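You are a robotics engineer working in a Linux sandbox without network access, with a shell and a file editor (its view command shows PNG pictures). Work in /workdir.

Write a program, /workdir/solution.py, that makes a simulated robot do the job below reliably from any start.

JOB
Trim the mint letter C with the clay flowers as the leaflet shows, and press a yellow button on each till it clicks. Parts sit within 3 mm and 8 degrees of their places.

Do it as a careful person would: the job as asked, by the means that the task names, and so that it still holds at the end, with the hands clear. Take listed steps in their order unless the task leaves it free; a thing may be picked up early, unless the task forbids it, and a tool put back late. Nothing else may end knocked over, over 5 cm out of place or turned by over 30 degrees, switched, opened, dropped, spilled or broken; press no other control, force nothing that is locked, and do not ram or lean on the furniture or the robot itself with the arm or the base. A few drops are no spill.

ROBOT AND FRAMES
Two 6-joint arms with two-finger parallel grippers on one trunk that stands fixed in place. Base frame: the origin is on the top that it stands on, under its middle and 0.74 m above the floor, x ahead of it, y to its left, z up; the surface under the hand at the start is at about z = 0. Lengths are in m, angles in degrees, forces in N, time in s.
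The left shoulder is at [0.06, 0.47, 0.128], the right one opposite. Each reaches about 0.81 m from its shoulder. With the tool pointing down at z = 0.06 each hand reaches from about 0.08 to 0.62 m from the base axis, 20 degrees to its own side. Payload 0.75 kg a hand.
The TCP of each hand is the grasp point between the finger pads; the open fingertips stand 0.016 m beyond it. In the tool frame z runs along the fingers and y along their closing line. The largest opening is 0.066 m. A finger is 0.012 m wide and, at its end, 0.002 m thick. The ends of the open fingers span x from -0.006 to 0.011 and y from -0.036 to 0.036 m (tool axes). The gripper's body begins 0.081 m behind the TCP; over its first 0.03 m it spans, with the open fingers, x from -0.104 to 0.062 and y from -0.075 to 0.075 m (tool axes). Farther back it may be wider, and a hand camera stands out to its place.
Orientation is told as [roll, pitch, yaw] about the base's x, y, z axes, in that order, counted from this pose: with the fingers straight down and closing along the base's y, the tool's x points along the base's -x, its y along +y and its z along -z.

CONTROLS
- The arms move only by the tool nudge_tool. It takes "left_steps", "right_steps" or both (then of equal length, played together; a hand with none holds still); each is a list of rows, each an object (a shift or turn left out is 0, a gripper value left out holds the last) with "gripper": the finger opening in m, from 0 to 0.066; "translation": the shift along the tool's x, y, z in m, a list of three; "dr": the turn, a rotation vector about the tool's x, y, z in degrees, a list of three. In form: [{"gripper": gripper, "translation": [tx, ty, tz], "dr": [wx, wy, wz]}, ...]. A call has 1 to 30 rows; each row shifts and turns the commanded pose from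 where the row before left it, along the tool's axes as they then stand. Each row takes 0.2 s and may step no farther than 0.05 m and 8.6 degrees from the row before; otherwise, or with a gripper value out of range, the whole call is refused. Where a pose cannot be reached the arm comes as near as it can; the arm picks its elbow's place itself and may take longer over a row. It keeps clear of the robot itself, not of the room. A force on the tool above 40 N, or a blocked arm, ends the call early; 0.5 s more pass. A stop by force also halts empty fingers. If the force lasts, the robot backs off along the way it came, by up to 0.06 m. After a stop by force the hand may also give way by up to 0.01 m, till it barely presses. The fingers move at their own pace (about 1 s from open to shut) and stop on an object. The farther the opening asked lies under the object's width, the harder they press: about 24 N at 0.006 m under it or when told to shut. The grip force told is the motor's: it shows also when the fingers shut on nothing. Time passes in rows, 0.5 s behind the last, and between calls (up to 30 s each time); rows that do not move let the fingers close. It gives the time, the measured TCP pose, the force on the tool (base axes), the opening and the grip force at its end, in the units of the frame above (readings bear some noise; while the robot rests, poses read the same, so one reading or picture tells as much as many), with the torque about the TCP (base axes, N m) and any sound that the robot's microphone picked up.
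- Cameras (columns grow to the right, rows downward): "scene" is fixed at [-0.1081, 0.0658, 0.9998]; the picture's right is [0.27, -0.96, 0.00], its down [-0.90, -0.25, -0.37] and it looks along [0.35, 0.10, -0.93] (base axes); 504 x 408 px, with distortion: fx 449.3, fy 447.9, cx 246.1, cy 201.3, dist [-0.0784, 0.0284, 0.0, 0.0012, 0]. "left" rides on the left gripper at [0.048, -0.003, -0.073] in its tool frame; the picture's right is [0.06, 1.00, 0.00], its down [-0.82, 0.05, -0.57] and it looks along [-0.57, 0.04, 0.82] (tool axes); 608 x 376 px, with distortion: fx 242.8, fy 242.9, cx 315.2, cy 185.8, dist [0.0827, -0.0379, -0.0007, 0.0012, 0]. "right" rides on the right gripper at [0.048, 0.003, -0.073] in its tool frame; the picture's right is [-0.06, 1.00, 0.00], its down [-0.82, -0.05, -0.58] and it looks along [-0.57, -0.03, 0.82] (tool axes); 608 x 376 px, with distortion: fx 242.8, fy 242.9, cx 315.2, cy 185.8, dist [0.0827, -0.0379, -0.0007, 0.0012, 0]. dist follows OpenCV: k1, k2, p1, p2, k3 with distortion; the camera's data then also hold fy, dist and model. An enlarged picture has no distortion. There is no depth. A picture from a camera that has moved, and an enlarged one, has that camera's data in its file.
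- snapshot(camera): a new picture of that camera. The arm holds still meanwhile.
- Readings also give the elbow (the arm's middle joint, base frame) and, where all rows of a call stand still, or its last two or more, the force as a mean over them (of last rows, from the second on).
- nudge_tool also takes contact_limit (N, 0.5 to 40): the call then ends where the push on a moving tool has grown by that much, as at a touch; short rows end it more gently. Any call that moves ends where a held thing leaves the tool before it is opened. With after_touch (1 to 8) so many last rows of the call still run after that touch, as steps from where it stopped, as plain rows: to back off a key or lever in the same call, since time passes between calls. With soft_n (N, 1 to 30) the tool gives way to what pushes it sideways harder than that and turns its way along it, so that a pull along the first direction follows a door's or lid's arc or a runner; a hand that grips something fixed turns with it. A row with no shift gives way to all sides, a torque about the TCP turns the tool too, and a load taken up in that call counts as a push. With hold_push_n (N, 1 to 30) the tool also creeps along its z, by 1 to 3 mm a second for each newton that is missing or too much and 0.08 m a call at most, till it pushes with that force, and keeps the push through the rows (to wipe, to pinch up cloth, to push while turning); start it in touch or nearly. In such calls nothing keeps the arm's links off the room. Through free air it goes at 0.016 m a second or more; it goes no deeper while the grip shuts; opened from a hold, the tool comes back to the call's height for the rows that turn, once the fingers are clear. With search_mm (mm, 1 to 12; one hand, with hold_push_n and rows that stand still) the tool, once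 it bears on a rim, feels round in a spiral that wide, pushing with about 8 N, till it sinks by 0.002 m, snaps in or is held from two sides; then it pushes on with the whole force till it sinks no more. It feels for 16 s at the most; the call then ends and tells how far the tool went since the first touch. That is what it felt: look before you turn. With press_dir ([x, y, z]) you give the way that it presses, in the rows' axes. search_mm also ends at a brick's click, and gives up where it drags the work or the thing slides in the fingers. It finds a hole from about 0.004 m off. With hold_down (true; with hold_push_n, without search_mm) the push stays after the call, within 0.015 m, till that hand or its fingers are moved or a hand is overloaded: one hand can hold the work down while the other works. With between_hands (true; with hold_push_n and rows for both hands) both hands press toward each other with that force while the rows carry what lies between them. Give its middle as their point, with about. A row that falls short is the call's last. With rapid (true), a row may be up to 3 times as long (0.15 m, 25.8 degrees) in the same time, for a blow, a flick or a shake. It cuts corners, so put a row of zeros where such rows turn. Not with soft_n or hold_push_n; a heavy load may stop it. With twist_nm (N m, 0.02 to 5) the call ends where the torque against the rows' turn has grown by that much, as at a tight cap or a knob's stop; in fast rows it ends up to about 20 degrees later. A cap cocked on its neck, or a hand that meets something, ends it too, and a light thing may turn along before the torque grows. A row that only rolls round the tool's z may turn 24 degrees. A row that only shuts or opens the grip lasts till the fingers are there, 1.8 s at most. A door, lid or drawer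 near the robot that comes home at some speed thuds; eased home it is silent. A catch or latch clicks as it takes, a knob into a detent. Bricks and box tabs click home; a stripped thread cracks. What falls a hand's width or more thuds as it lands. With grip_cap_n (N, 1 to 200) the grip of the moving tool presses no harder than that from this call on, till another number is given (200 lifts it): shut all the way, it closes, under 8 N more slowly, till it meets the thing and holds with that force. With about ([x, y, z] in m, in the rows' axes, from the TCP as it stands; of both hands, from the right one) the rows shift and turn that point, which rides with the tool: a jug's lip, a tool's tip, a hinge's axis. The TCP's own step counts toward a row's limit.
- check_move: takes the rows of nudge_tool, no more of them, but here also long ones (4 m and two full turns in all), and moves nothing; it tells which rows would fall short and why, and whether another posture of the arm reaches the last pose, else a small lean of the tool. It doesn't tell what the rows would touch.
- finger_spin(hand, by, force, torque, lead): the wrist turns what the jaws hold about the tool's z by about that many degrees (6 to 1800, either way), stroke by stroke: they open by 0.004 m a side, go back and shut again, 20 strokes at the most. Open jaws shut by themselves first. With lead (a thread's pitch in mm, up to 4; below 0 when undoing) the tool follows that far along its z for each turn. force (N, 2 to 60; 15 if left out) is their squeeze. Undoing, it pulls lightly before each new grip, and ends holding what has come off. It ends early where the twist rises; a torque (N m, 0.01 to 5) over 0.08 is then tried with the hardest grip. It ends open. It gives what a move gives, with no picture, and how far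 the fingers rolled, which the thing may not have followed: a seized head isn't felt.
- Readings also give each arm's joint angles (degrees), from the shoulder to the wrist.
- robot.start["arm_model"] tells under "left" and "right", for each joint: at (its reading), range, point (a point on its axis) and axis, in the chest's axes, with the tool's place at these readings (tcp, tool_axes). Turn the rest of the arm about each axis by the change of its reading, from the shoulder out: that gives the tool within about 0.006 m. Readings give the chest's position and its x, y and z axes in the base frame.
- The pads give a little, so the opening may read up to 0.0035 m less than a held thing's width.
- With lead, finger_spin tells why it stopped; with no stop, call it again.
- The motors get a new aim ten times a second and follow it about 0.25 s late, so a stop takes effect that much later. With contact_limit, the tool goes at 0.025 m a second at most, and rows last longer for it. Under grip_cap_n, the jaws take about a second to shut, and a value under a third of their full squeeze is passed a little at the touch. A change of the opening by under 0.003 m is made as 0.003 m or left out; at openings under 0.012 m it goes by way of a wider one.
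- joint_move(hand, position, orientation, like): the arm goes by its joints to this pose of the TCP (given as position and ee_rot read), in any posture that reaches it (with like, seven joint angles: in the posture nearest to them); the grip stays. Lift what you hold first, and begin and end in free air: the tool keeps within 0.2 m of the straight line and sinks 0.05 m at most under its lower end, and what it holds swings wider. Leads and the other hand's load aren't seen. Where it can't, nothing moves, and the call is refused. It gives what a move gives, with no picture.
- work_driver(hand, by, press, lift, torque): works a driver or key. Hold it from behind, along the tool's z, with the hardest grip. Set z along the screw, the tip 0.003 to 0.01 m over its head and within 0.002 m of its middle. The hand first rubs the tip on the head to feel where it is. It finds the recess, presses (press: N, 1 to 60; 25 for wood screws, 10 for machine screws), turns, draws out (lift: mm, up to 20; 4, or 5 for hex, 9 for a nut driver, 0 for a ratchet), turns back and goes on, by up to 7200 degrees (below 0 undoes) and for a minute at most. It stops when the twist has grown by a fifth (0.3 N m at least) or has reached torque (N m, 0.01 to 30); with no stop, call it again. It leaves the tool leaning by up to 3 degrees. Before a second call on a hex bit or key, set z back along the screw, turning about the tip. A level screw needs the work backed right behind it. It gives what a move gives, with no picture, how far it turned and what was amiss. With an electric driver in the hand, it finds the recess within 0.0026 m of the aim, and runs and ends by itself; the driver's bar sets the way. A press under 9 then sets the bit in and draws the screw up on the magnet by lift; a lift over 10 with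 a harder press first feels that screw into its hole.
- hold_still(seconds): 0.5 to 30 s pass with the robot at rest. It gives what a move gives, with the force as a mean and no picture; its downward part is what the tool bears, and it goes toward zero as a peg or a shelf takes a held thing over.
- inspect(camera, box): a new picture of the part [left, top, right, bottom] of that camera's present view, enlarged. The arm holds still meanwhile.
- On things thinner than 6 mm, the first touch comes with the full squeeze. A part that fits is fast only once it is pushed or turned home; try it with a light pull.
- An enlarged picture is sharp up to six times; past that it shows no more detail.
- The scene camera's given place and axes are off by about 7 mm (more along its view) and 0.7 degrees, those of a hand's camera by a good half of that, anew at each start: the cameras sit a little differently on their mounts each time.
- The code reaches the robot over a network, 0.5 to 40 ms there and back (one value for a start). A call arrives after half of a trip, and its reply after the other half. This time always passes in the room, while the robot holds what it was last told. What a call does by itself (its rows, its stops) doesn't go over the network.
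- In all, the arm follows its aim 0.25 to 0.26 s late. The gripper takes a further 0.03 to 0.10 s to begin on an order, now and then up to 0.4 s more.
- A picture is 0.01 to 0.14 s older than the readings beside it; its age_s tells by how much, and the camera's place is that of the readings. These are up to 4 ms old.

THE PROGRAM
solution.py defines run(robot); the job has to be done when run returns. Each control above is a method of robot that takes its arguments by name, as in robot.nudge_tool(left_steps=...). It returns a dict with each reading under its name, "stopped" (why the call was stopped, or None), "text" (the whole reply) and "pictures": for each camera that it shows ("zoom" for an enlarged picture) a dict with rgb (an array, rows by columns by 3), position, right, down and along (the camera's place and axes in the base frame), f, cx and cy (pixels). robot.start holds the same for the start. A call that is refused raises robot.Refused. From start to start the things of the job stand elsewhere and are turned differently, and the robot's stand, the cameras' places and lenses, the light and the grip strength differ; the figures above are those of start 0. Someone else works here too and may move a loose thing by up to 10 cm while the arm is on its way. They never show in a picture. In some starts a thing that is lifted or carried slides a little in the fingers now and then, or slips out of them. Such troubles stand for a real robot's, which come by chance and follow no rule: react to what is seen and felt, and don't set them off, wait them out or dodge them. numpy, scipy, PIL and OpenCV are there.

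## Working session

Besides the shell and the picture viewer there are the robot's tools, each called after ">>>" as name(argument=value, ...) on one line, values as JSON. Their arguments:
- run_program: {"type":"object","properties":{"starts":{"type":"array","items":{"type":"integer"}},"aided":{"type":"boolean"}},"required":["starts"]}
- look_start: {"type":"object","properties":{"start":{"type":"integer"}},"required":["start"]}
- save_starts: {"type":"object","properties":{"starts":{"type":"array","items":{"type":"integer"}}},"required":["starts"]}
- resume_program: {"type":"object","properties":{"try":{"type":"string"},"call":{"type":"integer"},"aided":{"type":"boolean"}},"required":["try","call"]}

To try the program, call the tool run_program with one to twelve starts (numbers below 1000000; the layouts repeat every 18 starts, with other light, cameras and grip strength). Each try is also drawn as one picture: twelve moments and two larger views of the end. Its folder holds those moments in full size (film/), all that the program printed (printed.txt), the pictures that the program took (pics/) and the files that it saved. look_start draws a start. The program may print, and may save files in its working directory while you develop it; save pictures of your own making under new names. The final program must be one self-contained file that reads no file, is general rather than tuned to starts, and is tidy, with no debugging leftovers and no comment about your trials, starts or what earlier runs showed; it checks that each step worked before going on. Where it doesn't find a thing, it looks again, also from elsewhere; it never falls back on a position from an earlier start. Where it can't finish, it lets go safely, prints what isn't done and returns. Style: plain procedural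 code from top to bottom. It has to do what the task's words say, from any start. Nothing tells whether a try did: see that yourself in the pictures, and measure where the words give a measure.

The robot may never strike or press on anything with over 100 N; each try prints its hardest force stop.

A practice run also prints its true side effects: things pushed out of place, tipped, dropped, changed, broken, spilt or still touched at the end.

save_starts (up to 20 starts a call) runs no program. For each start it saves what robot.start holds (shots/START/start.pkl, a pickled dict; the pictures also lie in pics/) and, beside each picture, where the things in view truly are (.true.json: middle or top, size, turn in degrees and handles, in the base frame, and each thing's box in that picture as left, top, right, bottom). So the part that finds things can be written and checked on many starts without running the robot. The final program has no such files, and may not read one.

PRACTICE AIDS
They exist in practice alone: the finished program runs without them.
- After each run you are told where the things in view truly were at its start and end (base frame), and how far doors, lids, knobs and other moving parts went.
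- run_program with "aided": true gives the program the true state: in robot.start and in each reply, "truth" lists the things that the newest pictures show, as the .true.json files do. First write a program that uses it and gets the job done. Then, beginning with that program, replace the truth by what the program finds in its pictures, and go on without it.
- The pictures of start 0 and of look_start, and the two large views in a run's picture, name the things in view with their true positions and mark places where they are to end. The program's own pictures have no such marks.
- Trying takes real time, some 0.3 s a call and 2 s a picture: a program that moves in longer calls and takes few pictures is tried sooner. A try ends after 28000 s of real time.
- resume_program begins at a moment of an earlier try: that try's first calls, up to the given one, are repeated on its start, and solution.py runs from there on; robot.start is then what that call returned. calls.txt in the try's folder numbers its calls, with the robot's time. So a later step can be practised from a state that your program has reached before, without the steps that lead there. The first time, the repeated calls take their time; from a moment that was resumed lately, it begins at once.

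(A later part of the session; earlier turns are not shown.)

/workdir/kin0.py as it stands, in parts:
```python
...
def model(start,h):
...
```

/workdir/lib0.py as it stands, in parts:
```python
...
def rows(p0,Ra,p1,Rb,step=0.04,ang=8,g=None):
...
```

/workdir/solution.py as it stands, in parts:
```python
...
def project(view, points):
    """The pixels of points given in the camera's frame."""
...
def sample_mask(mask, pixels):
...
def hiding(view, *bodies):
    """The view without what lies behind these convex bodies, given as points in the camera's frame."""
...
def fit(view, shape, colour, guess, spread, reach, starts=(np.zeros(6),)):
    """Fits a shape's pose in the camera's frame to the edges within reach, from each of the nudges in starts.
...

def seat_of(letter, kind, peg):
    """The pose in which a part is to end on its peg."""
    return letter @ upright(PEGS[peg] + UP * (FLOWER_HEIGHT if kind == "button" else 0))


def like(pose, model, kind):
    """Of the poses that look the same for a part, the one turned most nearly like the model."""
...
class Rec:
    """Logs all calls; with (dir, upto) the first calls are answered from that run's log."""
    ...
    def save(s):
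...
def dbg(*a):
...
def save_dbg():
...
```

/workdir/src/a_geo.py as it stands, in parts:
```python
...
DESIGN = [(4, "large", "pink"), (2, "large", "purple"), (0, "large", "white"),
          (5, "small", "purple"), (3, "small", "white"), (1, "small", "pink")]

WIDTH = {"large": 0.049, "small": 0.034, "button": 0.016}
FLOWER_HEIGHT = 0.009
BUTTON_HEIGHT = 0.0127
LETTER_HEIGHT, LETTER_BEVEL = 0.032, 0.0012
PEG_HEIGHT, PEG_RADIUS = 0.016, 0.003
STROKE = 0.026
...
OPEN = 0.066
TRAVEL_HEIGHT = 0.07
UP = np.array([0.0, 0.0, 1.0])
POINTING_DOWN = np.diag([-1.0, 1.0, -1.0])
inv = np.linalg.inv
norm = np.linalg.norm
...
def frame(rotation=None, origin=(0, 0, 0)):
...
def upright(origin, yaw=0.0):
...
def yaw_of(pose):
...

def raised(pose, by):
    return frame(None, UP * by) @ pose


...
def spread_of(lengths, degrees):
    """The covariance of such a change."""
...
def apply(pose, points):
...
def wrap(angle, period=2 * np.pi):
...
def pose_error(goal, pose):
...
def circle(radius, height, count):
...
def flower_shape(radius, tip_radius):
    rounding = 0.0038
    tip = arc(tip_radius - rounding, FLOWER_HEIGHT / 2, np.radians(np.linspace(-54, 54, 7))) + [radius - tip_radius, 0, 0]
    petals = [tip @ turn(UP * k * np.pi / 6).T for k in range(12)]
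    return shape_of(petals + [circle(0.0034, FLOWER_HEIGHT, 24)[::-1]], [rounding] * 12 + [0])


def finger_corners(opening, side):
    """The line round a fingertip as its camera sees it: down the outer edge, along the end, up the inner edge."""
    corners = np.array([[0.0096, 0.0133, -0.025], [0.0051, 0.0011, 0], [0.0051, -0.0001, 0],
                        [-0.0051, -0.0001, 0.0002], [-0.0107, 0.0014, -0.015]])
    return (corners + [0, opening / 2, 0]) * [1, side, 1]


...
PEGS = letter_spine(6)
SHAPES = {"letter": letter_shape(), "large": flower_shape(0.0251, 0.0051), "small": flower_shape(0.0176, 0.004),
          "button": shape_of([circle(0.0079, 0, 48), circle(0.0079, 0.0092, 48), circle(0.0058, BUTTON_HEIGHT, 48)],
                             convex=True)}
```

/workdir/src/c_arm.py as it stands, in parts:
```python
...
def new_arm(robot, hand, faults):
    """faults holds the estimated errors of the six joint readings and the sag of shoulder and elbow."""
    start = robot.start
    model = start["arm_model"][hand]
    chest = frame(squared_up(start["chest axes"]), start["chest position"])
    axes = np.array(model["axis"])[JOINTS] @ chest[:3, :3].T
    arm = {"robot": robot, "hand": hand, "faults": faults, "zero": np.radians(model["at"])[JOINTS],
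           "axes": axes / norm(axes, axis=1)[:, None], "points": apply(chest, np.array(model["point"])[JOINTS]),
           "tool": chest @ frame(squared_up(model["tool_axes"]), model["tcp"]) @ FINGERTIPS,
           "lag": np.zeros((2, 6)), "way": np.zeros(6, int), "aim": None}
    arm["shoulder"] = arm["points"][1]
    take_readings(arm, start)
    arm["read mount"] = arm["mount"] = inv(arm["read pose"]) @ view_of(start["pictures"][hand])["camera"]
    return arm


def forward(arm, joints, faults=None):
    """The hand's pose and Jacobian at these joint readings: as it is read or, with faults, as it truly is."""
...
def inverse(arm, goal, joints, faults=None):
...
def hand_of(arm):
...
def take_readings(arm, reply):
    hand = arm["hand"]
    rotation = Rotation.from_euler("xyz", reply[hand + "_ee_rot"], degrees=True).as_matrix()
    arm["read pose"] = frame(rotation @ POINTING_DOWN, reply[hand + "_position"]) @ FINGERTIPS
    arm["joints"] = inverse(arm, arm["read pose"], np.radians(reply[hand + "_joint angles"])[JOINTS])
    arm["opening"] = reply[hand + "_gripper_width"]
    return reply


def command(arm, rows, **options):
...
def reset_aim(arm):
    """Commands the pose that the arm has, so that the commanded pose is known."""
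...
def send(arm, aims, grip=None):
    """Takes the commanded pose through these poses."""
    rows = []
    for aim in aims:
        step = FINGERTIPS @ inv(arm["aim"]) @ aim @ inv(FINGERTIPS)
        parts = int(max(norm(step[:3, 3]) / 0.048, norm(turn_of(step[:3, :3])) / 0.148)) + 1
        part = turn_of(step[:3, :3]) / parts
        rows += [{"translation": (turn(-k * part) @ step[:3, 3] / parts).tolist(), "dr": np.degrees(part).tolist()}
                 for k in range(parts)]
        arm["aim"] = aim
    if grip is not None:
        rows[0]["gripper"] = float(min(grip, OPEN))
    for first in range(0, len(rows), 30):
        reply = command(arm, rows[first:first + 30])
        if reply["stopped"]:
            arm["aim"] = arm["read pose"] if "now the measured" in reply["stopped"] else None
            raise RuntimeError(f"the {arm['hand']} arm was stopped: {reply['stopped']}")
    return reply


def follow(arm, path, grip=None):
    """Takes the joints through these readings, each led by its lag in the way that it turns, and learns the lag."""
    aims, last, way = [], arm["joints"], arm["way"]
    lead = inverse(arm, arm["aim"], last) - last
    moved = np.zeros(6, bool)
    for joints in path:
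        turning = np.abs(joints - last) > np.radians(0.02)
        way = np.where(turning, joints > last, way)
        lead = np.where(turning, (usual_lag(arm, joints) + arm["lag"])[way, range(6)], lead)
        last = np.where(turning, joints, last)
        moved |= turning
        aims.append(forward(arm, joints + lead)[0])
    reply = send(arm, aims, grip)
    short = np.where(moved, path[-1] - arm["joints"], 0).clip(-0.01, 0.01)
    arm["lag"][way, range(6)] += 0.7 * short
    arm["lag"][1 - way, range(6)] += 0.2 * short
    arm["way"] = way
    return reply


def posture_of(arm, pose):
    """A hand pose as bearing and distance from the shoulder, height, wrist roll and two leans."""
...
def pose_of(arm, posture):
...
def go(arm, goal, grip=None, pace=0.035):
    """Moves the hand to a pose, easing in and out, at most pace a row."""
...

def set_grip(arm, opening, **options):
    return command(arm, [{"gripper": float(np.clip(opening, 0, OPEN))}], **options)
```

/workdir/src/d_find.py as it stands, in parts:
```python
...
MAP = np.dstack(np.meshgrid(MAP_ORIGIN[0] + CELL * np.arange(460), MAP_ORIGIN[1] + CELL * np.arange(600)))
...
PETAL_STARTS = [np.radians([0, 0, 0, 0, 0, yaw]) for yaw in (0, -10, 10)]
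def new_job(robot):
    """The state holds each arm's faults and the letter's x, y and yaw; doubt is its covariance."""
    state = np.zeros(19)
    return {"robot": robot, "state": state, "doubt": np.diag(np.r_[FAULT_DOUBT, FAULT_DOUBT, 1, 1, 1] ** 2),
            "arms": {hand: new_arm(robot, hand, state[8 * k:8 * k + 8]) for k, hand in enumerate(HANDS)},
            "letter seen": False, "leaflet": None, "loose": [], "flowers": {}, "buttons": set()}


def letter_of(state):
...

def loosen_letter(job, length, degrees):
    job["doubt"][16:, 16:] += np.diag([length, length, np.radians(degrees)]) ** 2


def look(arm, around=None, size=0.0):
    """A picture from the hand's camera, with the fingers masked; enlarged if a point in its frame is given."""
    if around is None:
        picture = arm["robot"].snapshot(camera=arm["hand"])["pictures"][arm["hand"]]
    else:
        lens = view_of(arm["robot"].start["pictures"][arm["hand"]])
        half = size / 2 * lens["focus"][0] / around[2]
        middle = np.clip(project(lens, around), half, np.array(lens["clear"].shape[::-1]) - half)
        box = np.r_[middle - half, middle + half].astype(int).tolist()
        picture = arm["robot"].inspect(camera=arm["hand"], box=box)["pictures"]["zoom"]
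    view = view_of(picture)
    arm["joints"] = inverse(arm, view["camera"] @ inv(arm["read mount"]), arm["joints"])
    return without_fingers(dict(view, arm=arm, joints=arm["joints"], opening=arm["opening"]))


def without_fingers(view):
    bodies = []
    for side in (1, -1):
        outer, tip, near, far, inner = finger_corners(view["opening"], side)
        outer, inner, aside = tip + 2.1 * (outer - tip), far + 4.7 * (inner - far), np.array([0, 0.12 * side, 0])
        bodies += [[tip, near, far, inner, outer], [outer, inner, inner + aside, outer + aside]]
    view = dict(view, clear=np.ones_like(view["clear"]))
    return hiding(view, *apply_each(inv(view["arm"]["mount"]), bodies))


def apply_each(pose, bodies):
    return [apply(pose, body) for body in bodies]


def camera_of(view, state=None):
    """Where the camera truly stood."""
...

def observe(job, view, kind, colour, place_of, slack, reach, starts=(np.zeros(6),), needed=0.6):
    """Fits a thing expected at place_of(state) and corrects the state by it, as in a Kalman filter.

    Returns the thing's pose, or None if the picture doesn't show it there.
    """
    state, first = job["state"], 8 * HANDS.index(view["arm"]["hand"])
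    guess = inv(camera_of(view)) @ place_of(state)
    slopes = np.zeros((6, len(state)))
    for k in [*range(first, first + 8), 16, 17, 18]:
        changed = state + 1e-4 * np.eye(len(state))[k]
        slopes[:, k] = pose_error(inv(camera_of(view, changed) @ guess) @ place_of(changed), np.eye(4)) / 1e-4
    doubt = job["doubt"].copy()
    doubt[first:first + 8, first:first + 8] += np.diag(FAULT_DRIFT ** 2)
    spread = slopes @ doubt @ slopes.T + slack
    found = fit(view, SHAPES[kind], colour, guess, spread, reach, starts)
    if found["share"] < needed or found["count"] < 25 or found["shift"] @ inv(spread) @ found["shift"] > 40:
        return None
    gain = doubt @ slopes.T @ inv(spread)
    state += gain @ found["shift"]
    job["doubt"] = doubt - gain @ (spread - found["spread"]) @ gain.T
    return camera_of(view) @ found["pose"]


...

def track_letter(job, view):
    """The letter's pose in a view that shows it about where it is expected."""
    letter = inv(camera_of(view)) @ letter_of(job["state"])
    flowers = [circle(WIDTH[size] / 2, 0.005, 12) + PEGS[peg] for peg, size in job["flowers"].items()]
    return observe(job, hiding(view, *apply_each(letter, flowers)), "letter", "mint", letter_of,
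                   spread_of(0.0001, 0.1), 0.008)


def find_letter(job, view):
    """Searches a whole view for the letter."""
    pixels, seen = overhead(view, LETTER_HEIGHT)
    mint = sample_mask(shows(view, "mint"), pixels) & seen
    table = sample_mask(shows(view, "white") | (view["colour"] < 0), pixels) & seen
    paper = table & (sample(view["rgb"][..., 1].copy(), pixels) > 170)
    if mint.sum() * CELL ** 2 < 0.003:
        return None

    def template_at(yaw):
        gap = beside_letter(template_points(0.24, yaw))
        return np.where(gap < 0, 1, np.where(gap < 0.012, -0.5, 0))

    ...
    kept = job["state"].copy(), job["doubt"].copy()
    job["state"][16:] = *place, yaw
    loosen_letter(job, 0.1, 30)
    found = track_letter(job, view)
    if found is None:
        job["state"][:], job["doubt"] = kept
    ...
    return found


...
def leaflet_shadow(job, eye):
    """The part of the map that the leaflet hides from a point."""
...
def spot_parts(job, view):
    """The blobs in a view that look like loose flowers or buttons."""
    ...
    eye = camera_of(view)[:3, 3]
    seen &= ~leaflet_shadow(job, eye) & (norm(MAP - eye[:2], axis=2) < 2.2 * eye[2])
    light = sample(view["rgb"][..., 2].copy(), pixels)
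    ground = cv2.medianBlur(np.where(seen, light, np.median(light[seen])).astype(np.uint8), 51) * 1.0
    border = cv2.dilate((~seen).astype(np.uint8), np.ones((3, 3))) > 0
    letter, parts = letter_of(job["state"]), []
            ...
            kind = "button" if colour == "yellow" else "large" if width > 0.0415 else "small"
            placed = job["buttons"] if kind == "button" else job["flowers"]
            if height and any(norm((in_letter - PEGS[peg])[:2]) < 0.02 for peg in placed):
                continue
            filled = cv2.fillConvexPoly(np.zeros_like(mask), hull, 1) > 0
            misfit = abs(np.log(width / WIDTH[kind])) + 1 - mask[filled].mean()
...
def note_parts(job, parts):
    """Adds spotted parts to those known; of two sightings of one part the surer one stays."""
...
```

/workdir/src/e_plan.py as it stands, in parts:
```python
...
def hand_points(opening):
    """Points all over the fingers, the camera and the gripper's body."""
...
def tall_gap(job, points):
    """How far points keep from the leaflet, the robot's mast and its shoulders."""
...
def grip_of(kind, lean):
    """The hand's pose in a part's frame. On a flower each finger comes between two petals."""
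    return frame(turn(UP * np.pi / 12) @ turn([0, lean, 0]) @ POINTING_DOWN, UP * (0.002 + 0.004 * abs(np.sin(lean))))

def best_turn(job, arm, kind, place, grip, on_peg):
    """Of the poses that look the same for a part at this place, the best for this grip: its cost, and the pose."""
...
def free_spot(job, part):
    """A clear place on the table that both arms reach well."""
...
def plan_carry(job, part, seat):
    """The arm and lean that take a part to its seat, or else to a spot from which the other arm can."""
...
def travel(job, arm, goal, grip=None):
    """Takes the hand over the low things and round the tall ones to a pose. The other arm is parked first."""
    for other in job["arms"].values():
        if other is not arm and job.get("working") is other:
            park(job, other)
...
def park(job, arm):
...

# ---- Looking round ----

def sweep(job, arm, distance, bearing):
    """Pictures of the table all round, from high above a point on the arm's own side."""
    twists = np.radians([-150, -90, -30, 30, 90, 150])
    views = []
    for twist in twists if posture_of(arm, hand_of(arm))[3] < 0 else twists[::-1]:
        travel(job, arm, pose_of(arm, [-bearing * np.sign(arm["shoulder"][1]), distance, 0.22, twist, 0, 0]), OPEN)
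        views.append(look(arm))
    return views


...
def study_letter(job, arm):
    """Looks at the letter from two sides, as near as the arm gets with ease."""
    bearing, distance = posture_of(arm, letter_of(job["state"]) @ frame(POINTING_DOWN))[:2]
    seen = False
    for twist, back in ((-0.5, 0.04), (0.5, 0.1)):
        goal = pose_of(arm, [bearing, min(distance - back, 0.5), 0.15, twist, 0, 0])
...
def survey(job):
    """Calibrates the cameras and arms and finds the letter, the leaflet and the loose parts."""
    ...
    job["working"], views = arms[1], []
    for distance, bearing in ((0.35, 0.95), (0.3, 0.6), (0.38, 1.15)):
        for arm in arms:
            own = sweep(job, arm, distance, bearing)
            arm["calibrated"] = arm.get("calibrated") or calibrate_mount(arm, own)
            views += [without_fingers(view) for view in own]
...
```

View /workdir/v/a.png

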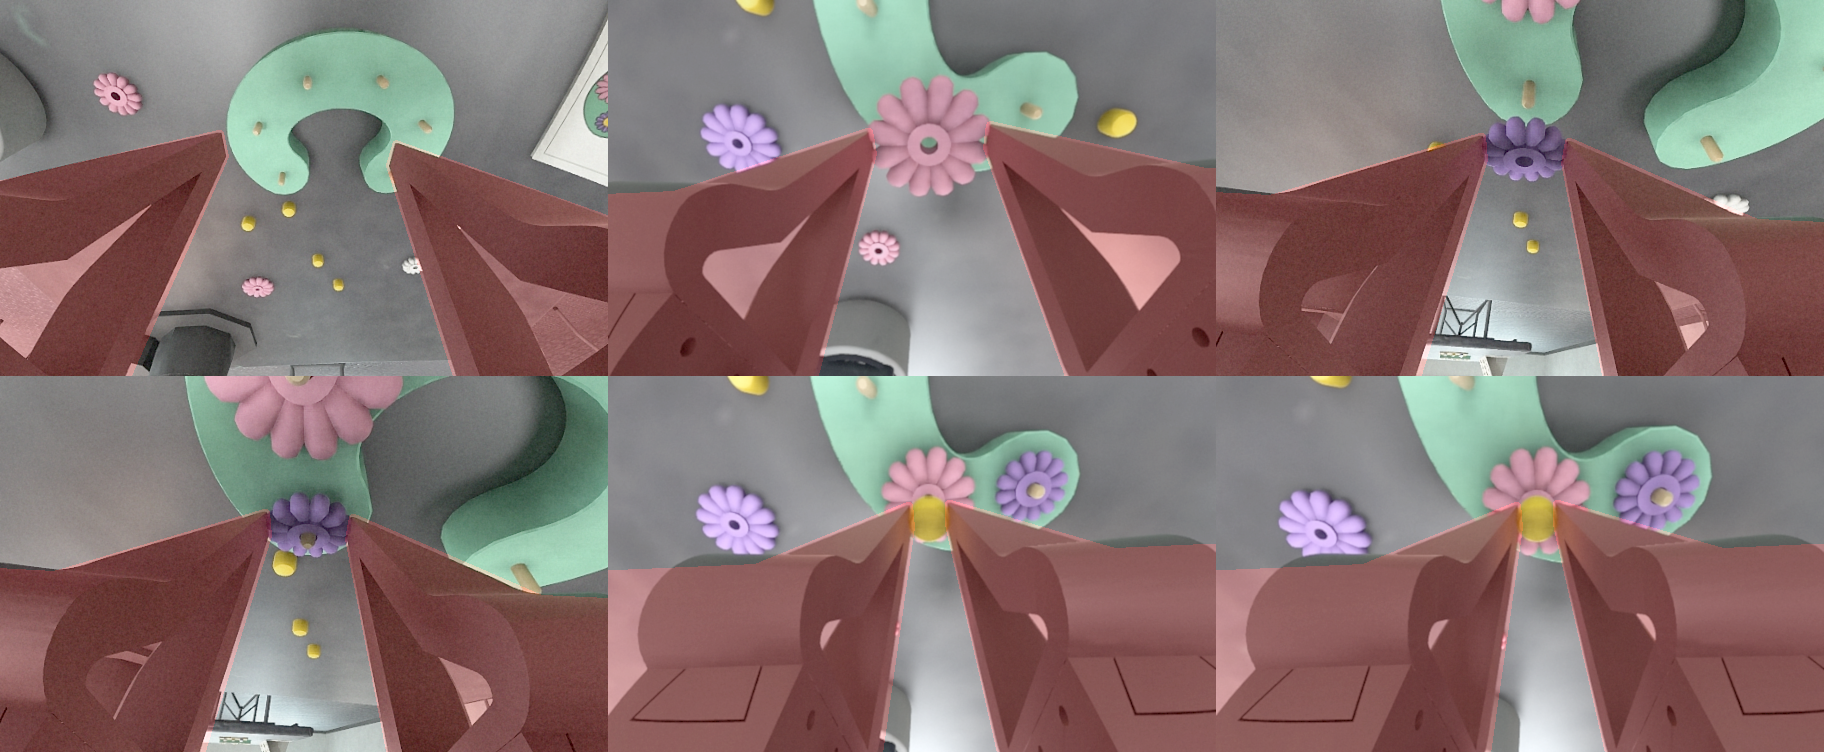

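```bash
cd /workdir && python3 - <<'EOF'
def sub(f,*pairs):
    s=open(f).read()
    for a,b in zip(pairs[::2],pairs[1::2]):
        assert s.count(a)==1,(f,a,s.count(a)); s=s.replace(a,b)
    open(f,'w').write(s)
sub('src/a_geo.py',
'''          (5, "small", "purple"), (3, "small", "white"), (1, "small", "pink")]
''','''          (5, "small", "purple"), (3, "small", "white"), (1, "small", "pink")]
BUTTONS = [(peg, "button", "yellow") for peg in range(6)]
''',
'circle(0.0034, FLOWER_HEIGHT, 24)','circle(0.0034, FLOWER_HEIGHT, 12)',
'PEG_HEIGHT, PEG_RADIUS = 0.016, 0.003','PEG_HEIGHT = 0.016',
'''def finger_corners(''','''def body_of(kind):
    """Points that span a part."""
    heights = (0, BUTTON_HEIGHT - 0.002) if kind == "button" else (0.003, 0.006)
    return np.vstack([circle(WIDTH[kind] / 2 + 0.0005, height, 16) for height in heights])


def finger_corners(''',
'''def raised(''','''def tilt_of(pose):
    return np.arccos(np.clip(pose[2, 2], -1, 1))


def raised(''')
sub('src/c_arm.py',
'"way": np.zeros(6, int), "aim": None}','"way": np.zeros(6, int), "aim": None, "held": None}',
'''    arm["opening"] = reply[hand + "_gripper_width"]
''','''    arm["opening"], arm["gripping"] = reply[hand + "_gripper_width"], reply[hand + "_grip_force"] > 6
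''',
'''    if grip is not None:
        rows[0]''','''    if grip is not None and not arm["held"]:
        rows[0]''',
'''    arm["way"] = way
''','''    arm["way"] = way
    dbg('short', arm['hand'], len(path), np.degrees(path[-1] - arm["joints"]), np.round(reply[arm['hand'] + '_force']), reply['text'].split('t: ')[0][:200], reply.get('heard', ''))
''',
'''def set_grip(arm, opening, **options):
    return command(arm, [{"gripper": float(np.clip(opening, 0, OPEN))}], **options)
''','''def steer(arm, shift):
    """Shifts the fingertips a little: up or down by the arm, sideways by the wrist alone, which sticks least."""
    if arm["aim"] is None:
        reset_aim(arm)
    path = [arm["joints"]]
    for share in np.linspace(0, 1, 3 + int(abs(shift[2]) / 0.004))[1:]:
        joints = inverse(arm, raised(hand_of(arm), share * shift[2]), arm["joints"], arm["faults"])
        wrist = forward(arm, joints, arm["faults"])[1][[0, 1, 5], 3:]
        path.append(joints + np.r_[0, 0, 0, np.linalg.solve(wrist, share * np.r_[shift[:2], 0])])
    follow(arm, path[1:] + path[-1:])


def set_grip(arm, opening):
    command(arm, [{"gripper": float(min(opening, OPEN))}])
''')
sub('src/d_find.py',
'"loose": [], "flowers": {}, "buttons": set()}','"working": None, "loose": [], "placed": set()}',
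'''def loosen_letter(''','''def seat_of(letter, kind, peg):
    """The pose in which a part is to end on its peg."""
    return letter @ upright(PEGS[peg] + UP * (FLOWER_HEIGHT if kind == "button" else 0))


def loosen_letter(''',
'''    return without_fingers(dict(view, arm=arm, joints=arm["joints"], opening=arm["opening"]))
''','''    view = without_fingers(dict(view, arm=arm, joints=arm["joints"], opening=arm["opening"]))
    if around is None and arm["held"]:
        return hiding(view, apply(arm["held"]["pose"], body_of(arm["held"]["kind"])))
    return view


def close_look(arm, place, size=0.07):
    """An enlarged picture of a part that lies about at this place."""
    return look(arm, apply(inv(hand_of(arm) @ arm["mount"]), place + 0.005 * UP), size)
''',
'''    return hiding(view, *apply_each(inv(view["arm"]["mount"]), bodies))


def apply_each(pose, bodies):
    return [apply(pose, body) for body in bodies]
''','''    return hiding(view, *[apply(inv(view["arm"]["mount"]), body) for body in bodies])
''',
'''def track_letter(job, view):
    """The letter's pose in a view that shows it about where it is expected."""
    letter = inv(camera_of(view)) @ letter_of(job["state"])
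    flowers = [circle(WIDTH[size] / 2, 0.005, 12) + PEGS[peg] for peg, size in job["flowers"].items()]
    return observe(job, hiding(view, *apply_each(letter, flowers)), "letter", "mint", letter_of,
                   spread_of(0.0001, 0.1), 0.008)
''','''def without_placed(job, view, steps):
    letter = inv(camera_of(view)) @ letter_of(job["state"])
    return hiding(view, *[apply(seat_of(letter, kind, peg), body_of(kind)) for peg, kind, _ in steps])


def track_letter(job, view, least=25):
    """The letter's pose in a view that shows it about where it is expected."""
    return observe(job, without_placed(job, view, job["placed"]), "letter", "mint", letter_of,
                   spread_of(0.0001, 0.1), 0.008, least=least)
''',
'starts=(np.zeros(6),), needed=0.6):','starts=(np.zeros(6),), least=25):',
'''    if found["share"] < needed or found["count"] < 25 or''','''    dbg('fit', kind, round(found['share'], 2), found['count'], round(found["shift"] @ inv(spread) @ found["shift"], 1))
    if found["share"] < 0.6 or found["count"] < least or''',
'found = track_letter(job, view)\n','found = track_letter(job, view, 70)\n',
'''    seen &= ~leaflet_shadow(job, eye) & (norm(MAP - eye[:2], axis=2) < 2.2 * eye[2])
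''','''    seen &= ~leaflet_shadow(job, eye) & (norm(MAP - eye[:2], axis=2) < 2.2 * eye[2])
    if not seen.any():
        return []
''',
'''            placed = job["buttons"] if kind == "button" else job["flowers"]
            if height and any(norm((in_letter - PEGS[peg])[:2]) < 0.02 for peg in placed):
                continue
''','''            if any(own == colour and norm((in_letter - PEGS[peg])[:2]) < 0.02 for peg, _, own in job["placed"]):
                continue
''',
)
s=open('src/d_find.py').read()
s+='''

def look_round(job, arm, place, within):
    """Notes anew the loose parts in view, and checks those near a place in enlarged pictures, which show colours better."""
    view = look(arm)
    track_letter(job, view)
    camera = camera_of(view)

    def plainly_seen(part):
        rim = project(view, apply(inv(camera), part["place"] + circle(0.03, 0.005, 12)))
        return norm((part["place"] - camera[:3, 3])[:2]) < camera[2, 3] and sample_mask(view["clear"], rim[None]).all()

    job["loose"] = [part for part in job["loose"] if not plainly_seen(part)]
    checked = []
    for part in spot_parts(job, view):
        if norm((part["place"] - place)[:2]) < within:
            checked += [closer for closer in spot_parts(job, close_look(arm, part["place"], 0.09))
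                        if norm((closer["place"] - part["place"])[:2]) < 0.02]
        else:
            note_parts(job, [part])
    note_parts(job, checked)
    dbg('round', [(p['kind'], p['colour'], np.round(p['place'] * 1e3).tolist()) for p in checked])
    return checked
'''
open('src/d_find.py','w').write(s)
sub('src/e_plan.py',
'UP * (0.002 + 0.004 * abs(np.sin(lean)))','UP * (0.0014 + 0.0045 * abs(np.sin(lean)))',
'job.get("working") is other','job["working"] is other',
'''    """Pictures of the table all round, from high above a point on the arm's own side."""
    twists = np.radians([-150, -90, -30, 30, 90, 150])
    views = []
    for twist in twists if posture_of(arm, hand_of(arm))[3] < 0 else twists[::-1]:
        travel(job, arm, pose_of(arm, [-bearing * np.sign(arm["shoulder"][1]), distance, 0.22, twist, 0, 0]), OPEN)
        views.append(look(arm))
    return views
''','''    """Turns the camera all round above a point, and halts for each picture."""
    twists = np.radians([-150, -90, -30, 30, 90, 150])
    for twist in twists if posture_of(arm, hand_of(arm))[3] < 0 else twists[::-1]:
        goal = pose_of(arm, [bearing, distance, height, twist, 0, 0])
        if tall_gap(job, apply(goal, hand_points(OPEN))) > 0.02:
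            travel(job, arm, goal, OPEN)
            yield
''',
'def sweep(job, arm, distance, bearing):','def sweep(job, arm, bearing, distance, height=0.22):',
'''    for distance, bearing in ((0.35, 0.95), (0.3, 0.6), (0.38, 1.15)):
        for arm in arms:
            own = sweep(job, arm, distance, bearing)
''','''    for bearing, distance in LOOKOUTS:
        for arm in arms:
            own = [look(arm) for _ in sweep(job, arm, -bearing * np.sign(arm["shoulder"][1]), distance)]
''',
'''# ---- Looking round ----
''','''# ---- Looking round ----

# Bearing (inward) and distance from the shoulder of the points from which an arm looks over the table.
LOOKOUTS = [(0.95, 0.35), (0.4, 0.34), (1.3, 0.33), (0.75, 0.48)]

''',
'''    seen = False
''','''    seen = False
''')
s=open('src/e_plan.py').read()
s+='''

def nearest_arm(job, place):
    return min(job["arms"].values(), key=lambda arm: norm((arm["shoulder"] - place)[:2]))


def search(job, place, found):
    """Looks for the letter and the loose parts, first round a place and then all over the table, till found()."""
    arm = job["working"] or nearest_arm(job, place)
    bearing, distance = posture_of(arm, frame(POINTING_DOWN, place))[:2]
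    lookouts = [(arm, bearing, np.clip(distance, 0.22, 0.48), 0.16)]
    if not arm["held"]:
        lookouts += [(each, -bearing * np.sign(each["shoulder"][1]), distance, 0.22)
                     for bearing, distance in LOOKOUTS for each in job["arms"].values()]
    for arm, *lookout in lookouts:
        for _ in sweep(job, arm, *lookout):
            if not job["letter seen"]:
                find_letter(job, look(arm))
            look_round(job, arm, hand_of(arm)[:3, 3], 0.2)
            if found():
                return True
    return False
'''
open('src/e_plan.py','w').write(s)
EOF
cat > src/f_act.py <<'EOF'


# ---- Handling the parts ----

def name_of(kind, colour):
    return f"{colour} button" if kind == "button" else f"{kind} {colour} flower"


def like(pose, model, kind):
    """Of the poses that look the same for a part, the one turned most nearly like the model."""
    yaw = yaw_of(inv(pose) @ model)
    return pose @ upright([0, 0, 0], yaw if kind == "button" else yaw - wrap(yaw, np.pi / 6))


def measure_part(job, arm, part, pose):
    """The pose of a part that rests about at this pose."""
    kind, view = part["kind"], close_look(arm, pose[:3, 3])
    starts = PETAL_STARTS[:1 if kind == "button" else 3]
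    found = observe(job, view, kind, part["colour"], lambda state: upright([*pose[:2, 3], part["place"][2]], yaw_of(pose)),
                    spread_of([0.05, 0.05, 0.001], [1.5, 1.5, 20]), 0.004, starts)
    if found is None:
        raise RuntimeError(f"the {name_of(kind, part['colour'])} was lost from sight")
    return upright(found[:3, 3], yaw_of(found))


def pick_up(job, arm, part, lean):
    """Grips a loose part and lifts it."""
    kind, colour, grip = part["kind"], part["colour"], grip_of(part["kind"], lean)
    pose = best_turn(job, arm, kind, upright(part["place"]), grip, False)[1]
    travel(job, arm, raised(pose @ grip, TRAVEL_HEIGHT), OPEN)
    alike = [other for other in look_round(job, arm, part["place"], 0.05) if (other["kind"], other["colour"]) == (kind, colour)]
    if not alike:
        return
    part = min(alike, key=lambda other: norm(other["place"] - part["place"]))
    job["loose"] = [other for other in job["loose"] if norm(other["place"] - part["place"]) > 0.012]
    pose = best_turn(job, arm, kind, measure_part(job, arm, part, upright(part["place"])), grip, False)[1]
    travel(job, arm, raised(pose @ grip, 0.02), WIDTH[kind] + 0.012)
    for height in (0.006, 0.0, None, None, None):
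        pose = like(measure_part(job, arm, part, pose), pose, kind)
        error = pose_error(pose @ grip, hand_of(arm))[:3]
        dbg('pick', height, pose[:3, 3] * 1e3, error * 1e3)
        if height is None and norm(error[:2]) < 0.0012 and abs(error[2]) < 0.0008:
            break
        if height is None:
            steer(arm, error * [1, 1, abs(error[2]) > 0.0006])
        else:
            go(arm, raised(pose @ grip, height), pace=0.01)
    part["pose"] = inv(hand_of(arm) @ arm["mount"]) @ pose
    set_grip(arm, WIDTH[kind] - 0.008)
    dbg('grip', arm['opening'], arm['gripping'])
    if not arm["gripping"]:
        raise RuntimeError(f"the fingers missed the {name_of(kind, colour)}")
    arm["held"] = part
    go(arm, raised(hand_of(arm), 0.02), pace=0.01)
    measure_held(arm)


def measure_held(arm):
    """Measures anew how the held part lies before the camera."""
    part = arm["held"]
    view = look(arm, apply(part["pose"], 0.005 * UP), 0.03 + 0.8 * WIDTH[part["kind"]])
    for reach, degrees in ((0.002, 3), (0.005, 10)):
        found = fit(view, SHAPES[part["kind"]], part["colour"], part["pose"], spread_of(reach, degrees), reach + 0.001)
        dbg('held', round(found['share'], 2), found['count'], found['shift'][:3] * 1e3, np.degrees(found['shift'][3:]), arm['opening'])
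        if found["share"] > 0.65:
            part["pose"] = found["pose"]
            return
    raise RuntimeError(f"the {name_of(part['kind'], part['colour'])} doesn't lie right in the fingers")


def hand_for(arm, pose):
    """The hand's pose that brings the held part to a pose."""
    return pose @ inv(arm["mount"] @ arm["held"]["pose"])


def let_go(arm, kind):
    set_grip(arm, WIDTH[kind] + 0.01)
    arm["held"] = None
    go(arm, raised(hand_of(arm), 0.035), pace=0.015)


def set_down(job, arm, spot):
    """Lays the held part on the table."""
    part = arm["held"]
    spot = best_turn(job, arm, part["kind"], spot, hand_for(arm, np.eye(4)), False)[1]
    travel(job, arm, hand_for(arm, raised(spot, 0.015)))
    go(arm, hand_for(arm, raised(spot, -0.0005)), pace=0.005)
    let_go(arm, part["kind"])
    job["loose"].append(dict(part, place=spot[:3, 3], doubt=0.0))


def offset_from_seat(job, arm, peg):
    """The seat's pose, and how far the held part is from it, as seen now."""
    measure_held(arm)
    view = look(arm)
    letter = track_letter(job, view)
    if letter is None:
        job["letter seen"] = False
        raise RuntimeError("the letter is not where it was seen")
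    pose = camera_of(view) @ arm["held"]["pose"]
    seat = like(seat_of(letter, arm["held"]["kind"], peg), pose, arm["held"]["kind"])
    dbg('offset', pose_error(pose, seat)[:3] * 1e3, np.degrees(pose_error(pose, seat)[3:]))
    return seat, pose_error(pose, seat)


def line_up(job, arm, peg, tip):
    """Brings the held part over its peg, just above the height of the peg's tip."""
    kind = arm["held"]["kind"]
    seat = best_turn(job, arm, kind, seat_of(letter_of(job["state"]), kind, peg), hand_for(arm, np.eye(4)), True)[1]
    travel(job, arm, hand_for(arm, raised(seat, TRAVEL_HEIGHT - seat[2, 3])))
    for attempt in range(14):
        seat, offset = offset_from_seat(job, arm, peg)
        aside, gap = norm(offset[:2]), offset[2] - tip
        if aside < 0.0004 and gap < 0.003 and norm(offset[3:]) < 0.045:
            return
        if aside > 0.003 or norm(offset[3:]) > 0.04 or gap > 0.012:
            go(arm, hand_for(arm, raised(seat, tip + 0.007)), pace=0.01)
        else:
            steer(arm, np.r_[-offset[:2], 0 if 0.0005 < gap < 0.003 else 0.002 - gap])
    raise RuntimeError("the part could not be lined up with its peg")


def thread_flower(job, arm, peg):
    line_up(job, arm, peg, PEG_HEIGHT)
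    steer(arm, -0.007 * UP)
    for height in (0.005, 0.0008, None):
        loosen_letter(job, 0.0005, 0.3)
        offset = offset_from_seat(job, arm, peg)[1]
        if norm(offset[:2]) > 0.002 or offset[2] > (0.003 if height is None else PEG_HEIGHT - 0.001):
            raise RuntimeError("the flower did not go down on its peg")
        if height is not None:
            steer(arm, np.r_[-offset[:2], height - offset[2]])
    let_go(arm, arm["held"]["kind"])


def press_button(job, arm, peg):
    tip = PEG_HEIGHT - FLOWER_HEIGHT
    line_up(job, arm, peg, tip)
    for force in (3, 6, 10, 15):
        reply = command(arm, [{}] * 8, hold_push_n=force, press_dir=(-hand_of(arm)[2, :3]).tolist())
        arm["aim"] = None
        loosen_letter(job, 0.001, 0.5)
        dbg('press', force, reply.get('heard'), reply['stopped'], reply[arm['hand'] + '_force'])
        if any(sound in reply.get("heard", "") for sound in ("snap", "click")):
            job["placed"].add(BUTTONS[peg])
            let_go(arm, "button")
            return
        offset = offset_from_seat(job, arm, peg)[1]
        if norm(offset[:2]) > 0.0015 or (force > 3 and offset[2] > tip - 0.002):
            break
    raise RuntimeError("the button did not click")


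def sits_right(job, arm, step):
    """Whether the hand's camera shows a part in its place on the letter."""
    peg, kind, colour = step
    loosen_letter(job, 0.0005, 0.3)
    letter = track_letter(job, look(arm))
    if letter is None:
        return False
    seat = seat_of(letter, kind, peg)
    view = without_placed(job, close_look(arm, seat[:3, 3]), job["placed"] & set(BUTTONS) - {step})
    found = fit(view, SHAPES[kind], colour, inv(camera_of(view)) @ seat, spread_of(0.002, [2, 2, 15]), 0.003, PETAL_STARTS)
    shift = found["shift"]
    dbg('sits', step, round(found['share'], 2), found['count'], shift[:3] * 1e3, np.degrees(shift[3:]))
    turned = 0 if kind == "button" else wrap(shift[5], np.pi / 6)
    return found["share"] > 0.6 and norm(shift[:3]) < 0.0025 and norm([*shift[3:5], turned]) < np.radians(6)
EOF
cat > src/g_run.py <<'EOF'


# ---- The job ----

def loose_parts(job, step):
    return [part for part in job["loose"] if (part["kind"], part["colour"]) == step[1:]]


def fetch(job, step):
    """Picks up a part for a step. One that no arm can take all the way is laid down where the other arm gets it."""
    if not loose_parts(job, step) and not search(job, job["last place"], lambda: loose_parts(job, step)):
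        raise RuntimeError(f"no {name_of(*step[1:])} was found")
    peg, kind, _ = step
    part = min(loose_parts(job, step), key=lambda part: part["doubt"] if kind != "button" else -part["place"][1] - 30 * part["place"][2])
    job["loose"] = [other for other in job["loose"] if other is not part]
    job["last place"] = part["place"]
    arm, lean, spot = plan_carry(job, part, seat_of(letter_of(job["state"]), kind, peg))
    dbg('PLAN', step, np.round(part['place'] * 1e3), arm['hand'], np.degrees(lean), None if spot is None else spot[:2, 3])
    pick_up(job, arm, part, lean)
    if arm["held"] and spot is not None:
        set_down(job, arm, spot)


def check_step(job, step):
    """Whether a part sits right, looked at from up to three sides."""
    seat = seat_of(letter_of(job["state"]), *step[1::-1])
    arm = nearest_arm(job, seat[:3, 3])
    for lean in np.radians([0, 16, -16]):
        grip = grip_of("button", lean)
        cost, pose = best_turn(job, arm, "button", raised(seat, 0.05), grip, True)
        if cost < 100:
            travel(job, arm, pose @ grip, OPEN)
            if sits_right(job, arm, step):
                return True
    return False


def put_on(job, arm, step):
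    """Puts the held part on its peg."""
    peg, kind, colour = step
    if kind == "button":
        press_button(job, arm, peg)
        sits_right(job, arm, step)
        return
    thread_flower(job, arm, peg)
    job["placed"].add(step)
    if not (sits_right(job, arm, step) or check_step(job, step)):
        job["placed"].remove(step)
        raise RuntimeError(f"the {name_of(kind, colour)} doesn't sit right")


def recover(job):
    """Gets the working hand clear after a mishap, and looks where the letter and the parts are now."""
    arm = job["working"]
    part = arm["held"]
    set_grip(arm, WIDTH[part["kind"]] - 0.008 if part else arm["opening"] + 0.01)
    if not arm["gripping"]:
        arm["held"] = None
    job["last place"] = hand_of(arm)[:3, 3]
    go(arm, raised(hand_of(arm), max(0.01, TRAVEL_HEIGHT + 0.01 - hand_of(arm)[2, 3])), pace=0.01)
    loosen_letter(job, 0.002, 1)
    if not job["letter seen"] and not study_letter(job, arm):
        search(job, letter_of(job["state"])[:3, 3], lambda: job["letter seen"])
    if arm["held"]:
        part["mishaps"] = part.get("mishaps", 0) + 1
        if part["mishaps"] > 1:
            part["mishaps"] = 0
            set_down(job, arm, free_spot(job, part))
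    elif part:
        count = len(loose_parts(job, (None, part["kind"], part["colour"])))
        search(job, job["last place"], lambda: len(loose_parts(job, (None, part["kind"], part["colour"]))) > count)


def do_steps(job, steps):
    """Works through steps in their order, and then checks them all. Returns whether all are done."""
    mishaps = 0
    for _ in range(8 * len(steps)):
        try:
            step = next((step for step in steps if step not in job["placed"]), None)
            if step is None:
                job["placed"] -= {step for step in steps if not check_step(job, step)}
                if job["placed"] >= set(steps):
                    return True
            elif job["working"] and job["working"]["held"]:
                put_on(job, job["working"], step)
            else:
                fetch(job, step)
        except (RuntimeError, job["robot"].Refused) as mishap:
            print("Mishap:", mishap)
            dbg("MISHAP", mishap)
            mishaps += 1
            if mishaps > 6:
                break
            recover(job)
    return False


def run(robot):
    job = new_job(robot)
    try:
        survey(job)
        job["last place"] = letter_of(job["state"])[:3, 3]
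        if do_steps(job, DESIGN):
            letter = letter_of(job["state"])
            do_steps(job, sorted(BUTTONS, key=lambda step: -apply(letter, PEGS[step[0]])[1]))
    except (RuntimeError, robot.Refused) as mishap:
        print("Stopped:", mishap)
    arm = job["working"]
    if arm and arm["held"]:
        set_down(job, arm, free_spot(job, arm["held"]))
    if arm:
        park(job, arm)
    for peg, kind, colour in DESIGN + BUTTONS:
        if (peg, kind, colour) not in job["placed"]:
            print(f"Not done: the {name_of(kind, colour)} on peg {peg + 1} from the letter's upper end.")
EOF
cat > tail.py <<'EOF'

_run=run
def run(robot):
    global ROBOT
    ROBOT=robot=robot if isinstance(robot,Rec) else Rec(robot,*RESUME)
    try: _run(robot)
    except Exception: print(_tb.format_exc()[-700:])
    robot.save(); save_dbg()
EOF
cat > build.sh <<'EOF'
#!/bin/bash
# usage: build.sh [run_dir call]
cd /workdir
if [ -n "$1" ]; then R="RESUME=('$1',$2)"; else R="RESUME=()"; fi
(cat src/*.py; echo "$R"; cat tail.py) > solution.py; python3 -m pyflakes solution.py 2>/dev/null | head; python3 -c "import ast;ast.parse(open('/workdir/solution.py').read())"
EOF
chmod +x build.sh; ./build.sh
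```

```text
(no output)
```

>>> run_program(starts=[0,3], aided=true)

```text
start 0: the program ran to its end; ended at 838 s after 1015 calls; force stops 0; side effects: none; picture: runs/014_start0/film.png
truly, at the start (base frame, m): pegged cee letter middle [0.35, 0.059, 0.024], turned -90.0 degrees; large clay flower middle [0.285, -0.233, 0.005], turned 111.0 degrees; small clay flower middle [0.429, 0.267, 0.005], turned 32.0 degrees; large clay flower middle [0.182, 0.059, 0.005], turned -80.0 degrees; small clay flower middle [0.313, -0.133, 0.005], turned 3.0 degrees; large clay flower middle [0.079, -0.195, 0.005], turned -42.0 degrees; small clay flower middle [0.197, 0.373, 0.005], turned 74.0 degrees; flower button middle [0.294, -0.059, 0.007], turned 125.0 degrees; flower button middle [0.434, 0.391, 0.007], turned 96.0 degrees; flower button middle [0.486, 0.036, 0.007], turned -67.0 degrees; flower button middle [0.408, -0.086, 0.007], turned 137.0 degrees; flower button middle [0.511, -0.199, 0.007], turned -127.0 degrees; flower button middle [0.341, 0.161, 0.007], turned -3.0 degrees; leaflet middle [0.619, 0.056, 0.133], turned -92.0 degrees
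truly, at the end (base frame, m): pegged cee letter middle [0.348, 0.061, 0.024], turned -96.0 degrees; large clay flower middle [0.396, 0.011, 0.036], turned -65.0 degrees; small clay flower middle [0.417, 0.059, 0.036], turned 24.0 degrees; large clay flower middle [0.379, 0.099, 0.036], turned -6.0 degrees; small clay flower middle [0.323, 0.104, 0.036], turned 24.0 degrees; large clay flower middle [0.279, 0.074, 0.036], turned 117.0 degrees; small clay flower middle [0.291, 0.022, 0.036], turned -95.0 degrees; flower button middle [0.199, -0.026, 0.007], turned 110.0 degrees; flower button middle [0.279, 0.073, 0.047], turned -45.0 degrees; flower button middle [0.379, 0.099, 0.047], turned 13.0 degrees; flower button middle [0.408, -0.086, 0.007], turned 137.0 degrees; flower button middle [0.511, -0.199, 0.007], turned -127.0 degrees; flower button middle [0.324, 0.104, 0.047], turned 1.0 degrees
Mishap: the part could not be lined up with its peg
Mishap: the part could not be lined up with its peg
Mishap: the part could not be lined up with its peg
Mishap: the left arm was stopped: stopped in row 25 (left hand): the arm was blocked (arm near the robot's body); the commanded pose is now the measured one
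Mishap: the button did not click
Mishap: the part could not be lined up with its peg
Mishap: the button did not click
Mishap: the button did not click
Mishap: the button did not click
Mishap: the button did not click
Mishap: the letter is not where it was seen
Not done: the yellow button on peg 1 from the letter's upper end.
Not done: the yellow button on peg 2 from the letter's upper end.
Not done: the yellow button on peg 6 from the letter's upper end.

start 3: the program ran to its end; ended at 699 s after 825 calls; force stops 0; side effects: none; picture: runs/014_start3/film.png
truly, at the start (base frame, m): pegged cee letter middle [0.311, -0.026, 0.024], turned -91.0 degrees; large clay flower middle [0.471, -0.159, 0.005], turned -23.0 degrees; small clay flower middle [0.121, -0.002, 0.005], turned 21.0 degrees; large clay flower middle [0.195, 0.101, 0.005], turned -4.0 degrees; small clay flower middle [0.437, -0.259, 0.005], turned -59.0 degrees; large clay flower middle [0.194, -0.304, 0.005], turned -134.0 degrees; small clay flower middle [0.347, 0.252, 0.005], turned -17.0 degrees; flower button middle [0.28, 0.083, 0.007], turned -96.0 degrees; flower button middle [0.402, 0.191, 0.007], turned -177.0 degrees; flower button middle [0.256, -0.139, 0.007], turned 71.0 degrees; flower button middle [0.203, -0.161, 0.007], turned -170.0 degrees; flower button middle [0.324, -0.305, 0.007], turned -98.0 degrees; flower button middle [0.291, -0.241, 0.007], turned -137.0 degrees; leaflet middle [0.613, 0.134, 0.133], turned -90.0 degrees
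truly, at the end (base frame, m): pegged cee letter middle [0.311, -0.025, 0.024], turned -92.0 degrees; large clay flower middle [0.364, -0.072, 0.036], turned -3.0 degrees; small clay flower middle [0.38, -0.022, 0.036], turned -33.0 degrees; large clay flower middle [0.341, 0.015, 0.036], turned -121.0 degrees; small clay flower middle [0.285, 0.017, 0.036], turned -2.0 degrees; large clay flower middle [0.242, -0.017, 0.036], turned 0.0 degrees; small clay flower middle [0.256, -0.068, 0.036], turned -63.0 degrees; flower button middle [0.158, -0.06, 0.007], turned -169.0 degrees; flower button middle [0.179, 0.052, 0.007], turned -41.0 degrees; flower button middle [0.256, -0.139, 0.007], turned 71.0 degrees; flower button middle [0.203, -0.161, 0.007], turned -170.0 degrees; flower button middle [0.324, -0.305, 0.007], turned -98.0 degrees; flower button middle [0.291, -0.241, 0.007], turned -137.0 degrees
Mishap: the part could not be lined up with its peg
Mishap: the large white flower was lost from sight
Mishap: the part could not be lined up with its peg
Mishap: the part could not be lined up with its peg
Mishap: the part could not be lined up with its peg
Mishap: the part could not be lined up with its peg
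Mishap: the part could not be lined up with its peg
Mishap: the part could not be lined up with its peg
Mishap: the part could not be lined up with its peg
Not done: the yellow button on peg 1 from the letter's upper end.
Not done: the yellow button on peg 2 from the letter's upper end.
Not done: the yellow button on peg 3 from the letter's upper end.
Not done: the yellow button on peg 4 from the letter's upper end.
Not done: the yellow button on peg 5 from the letter's upper end.
Not done: the yellow button on peg 6 from the letter's upper end.
```

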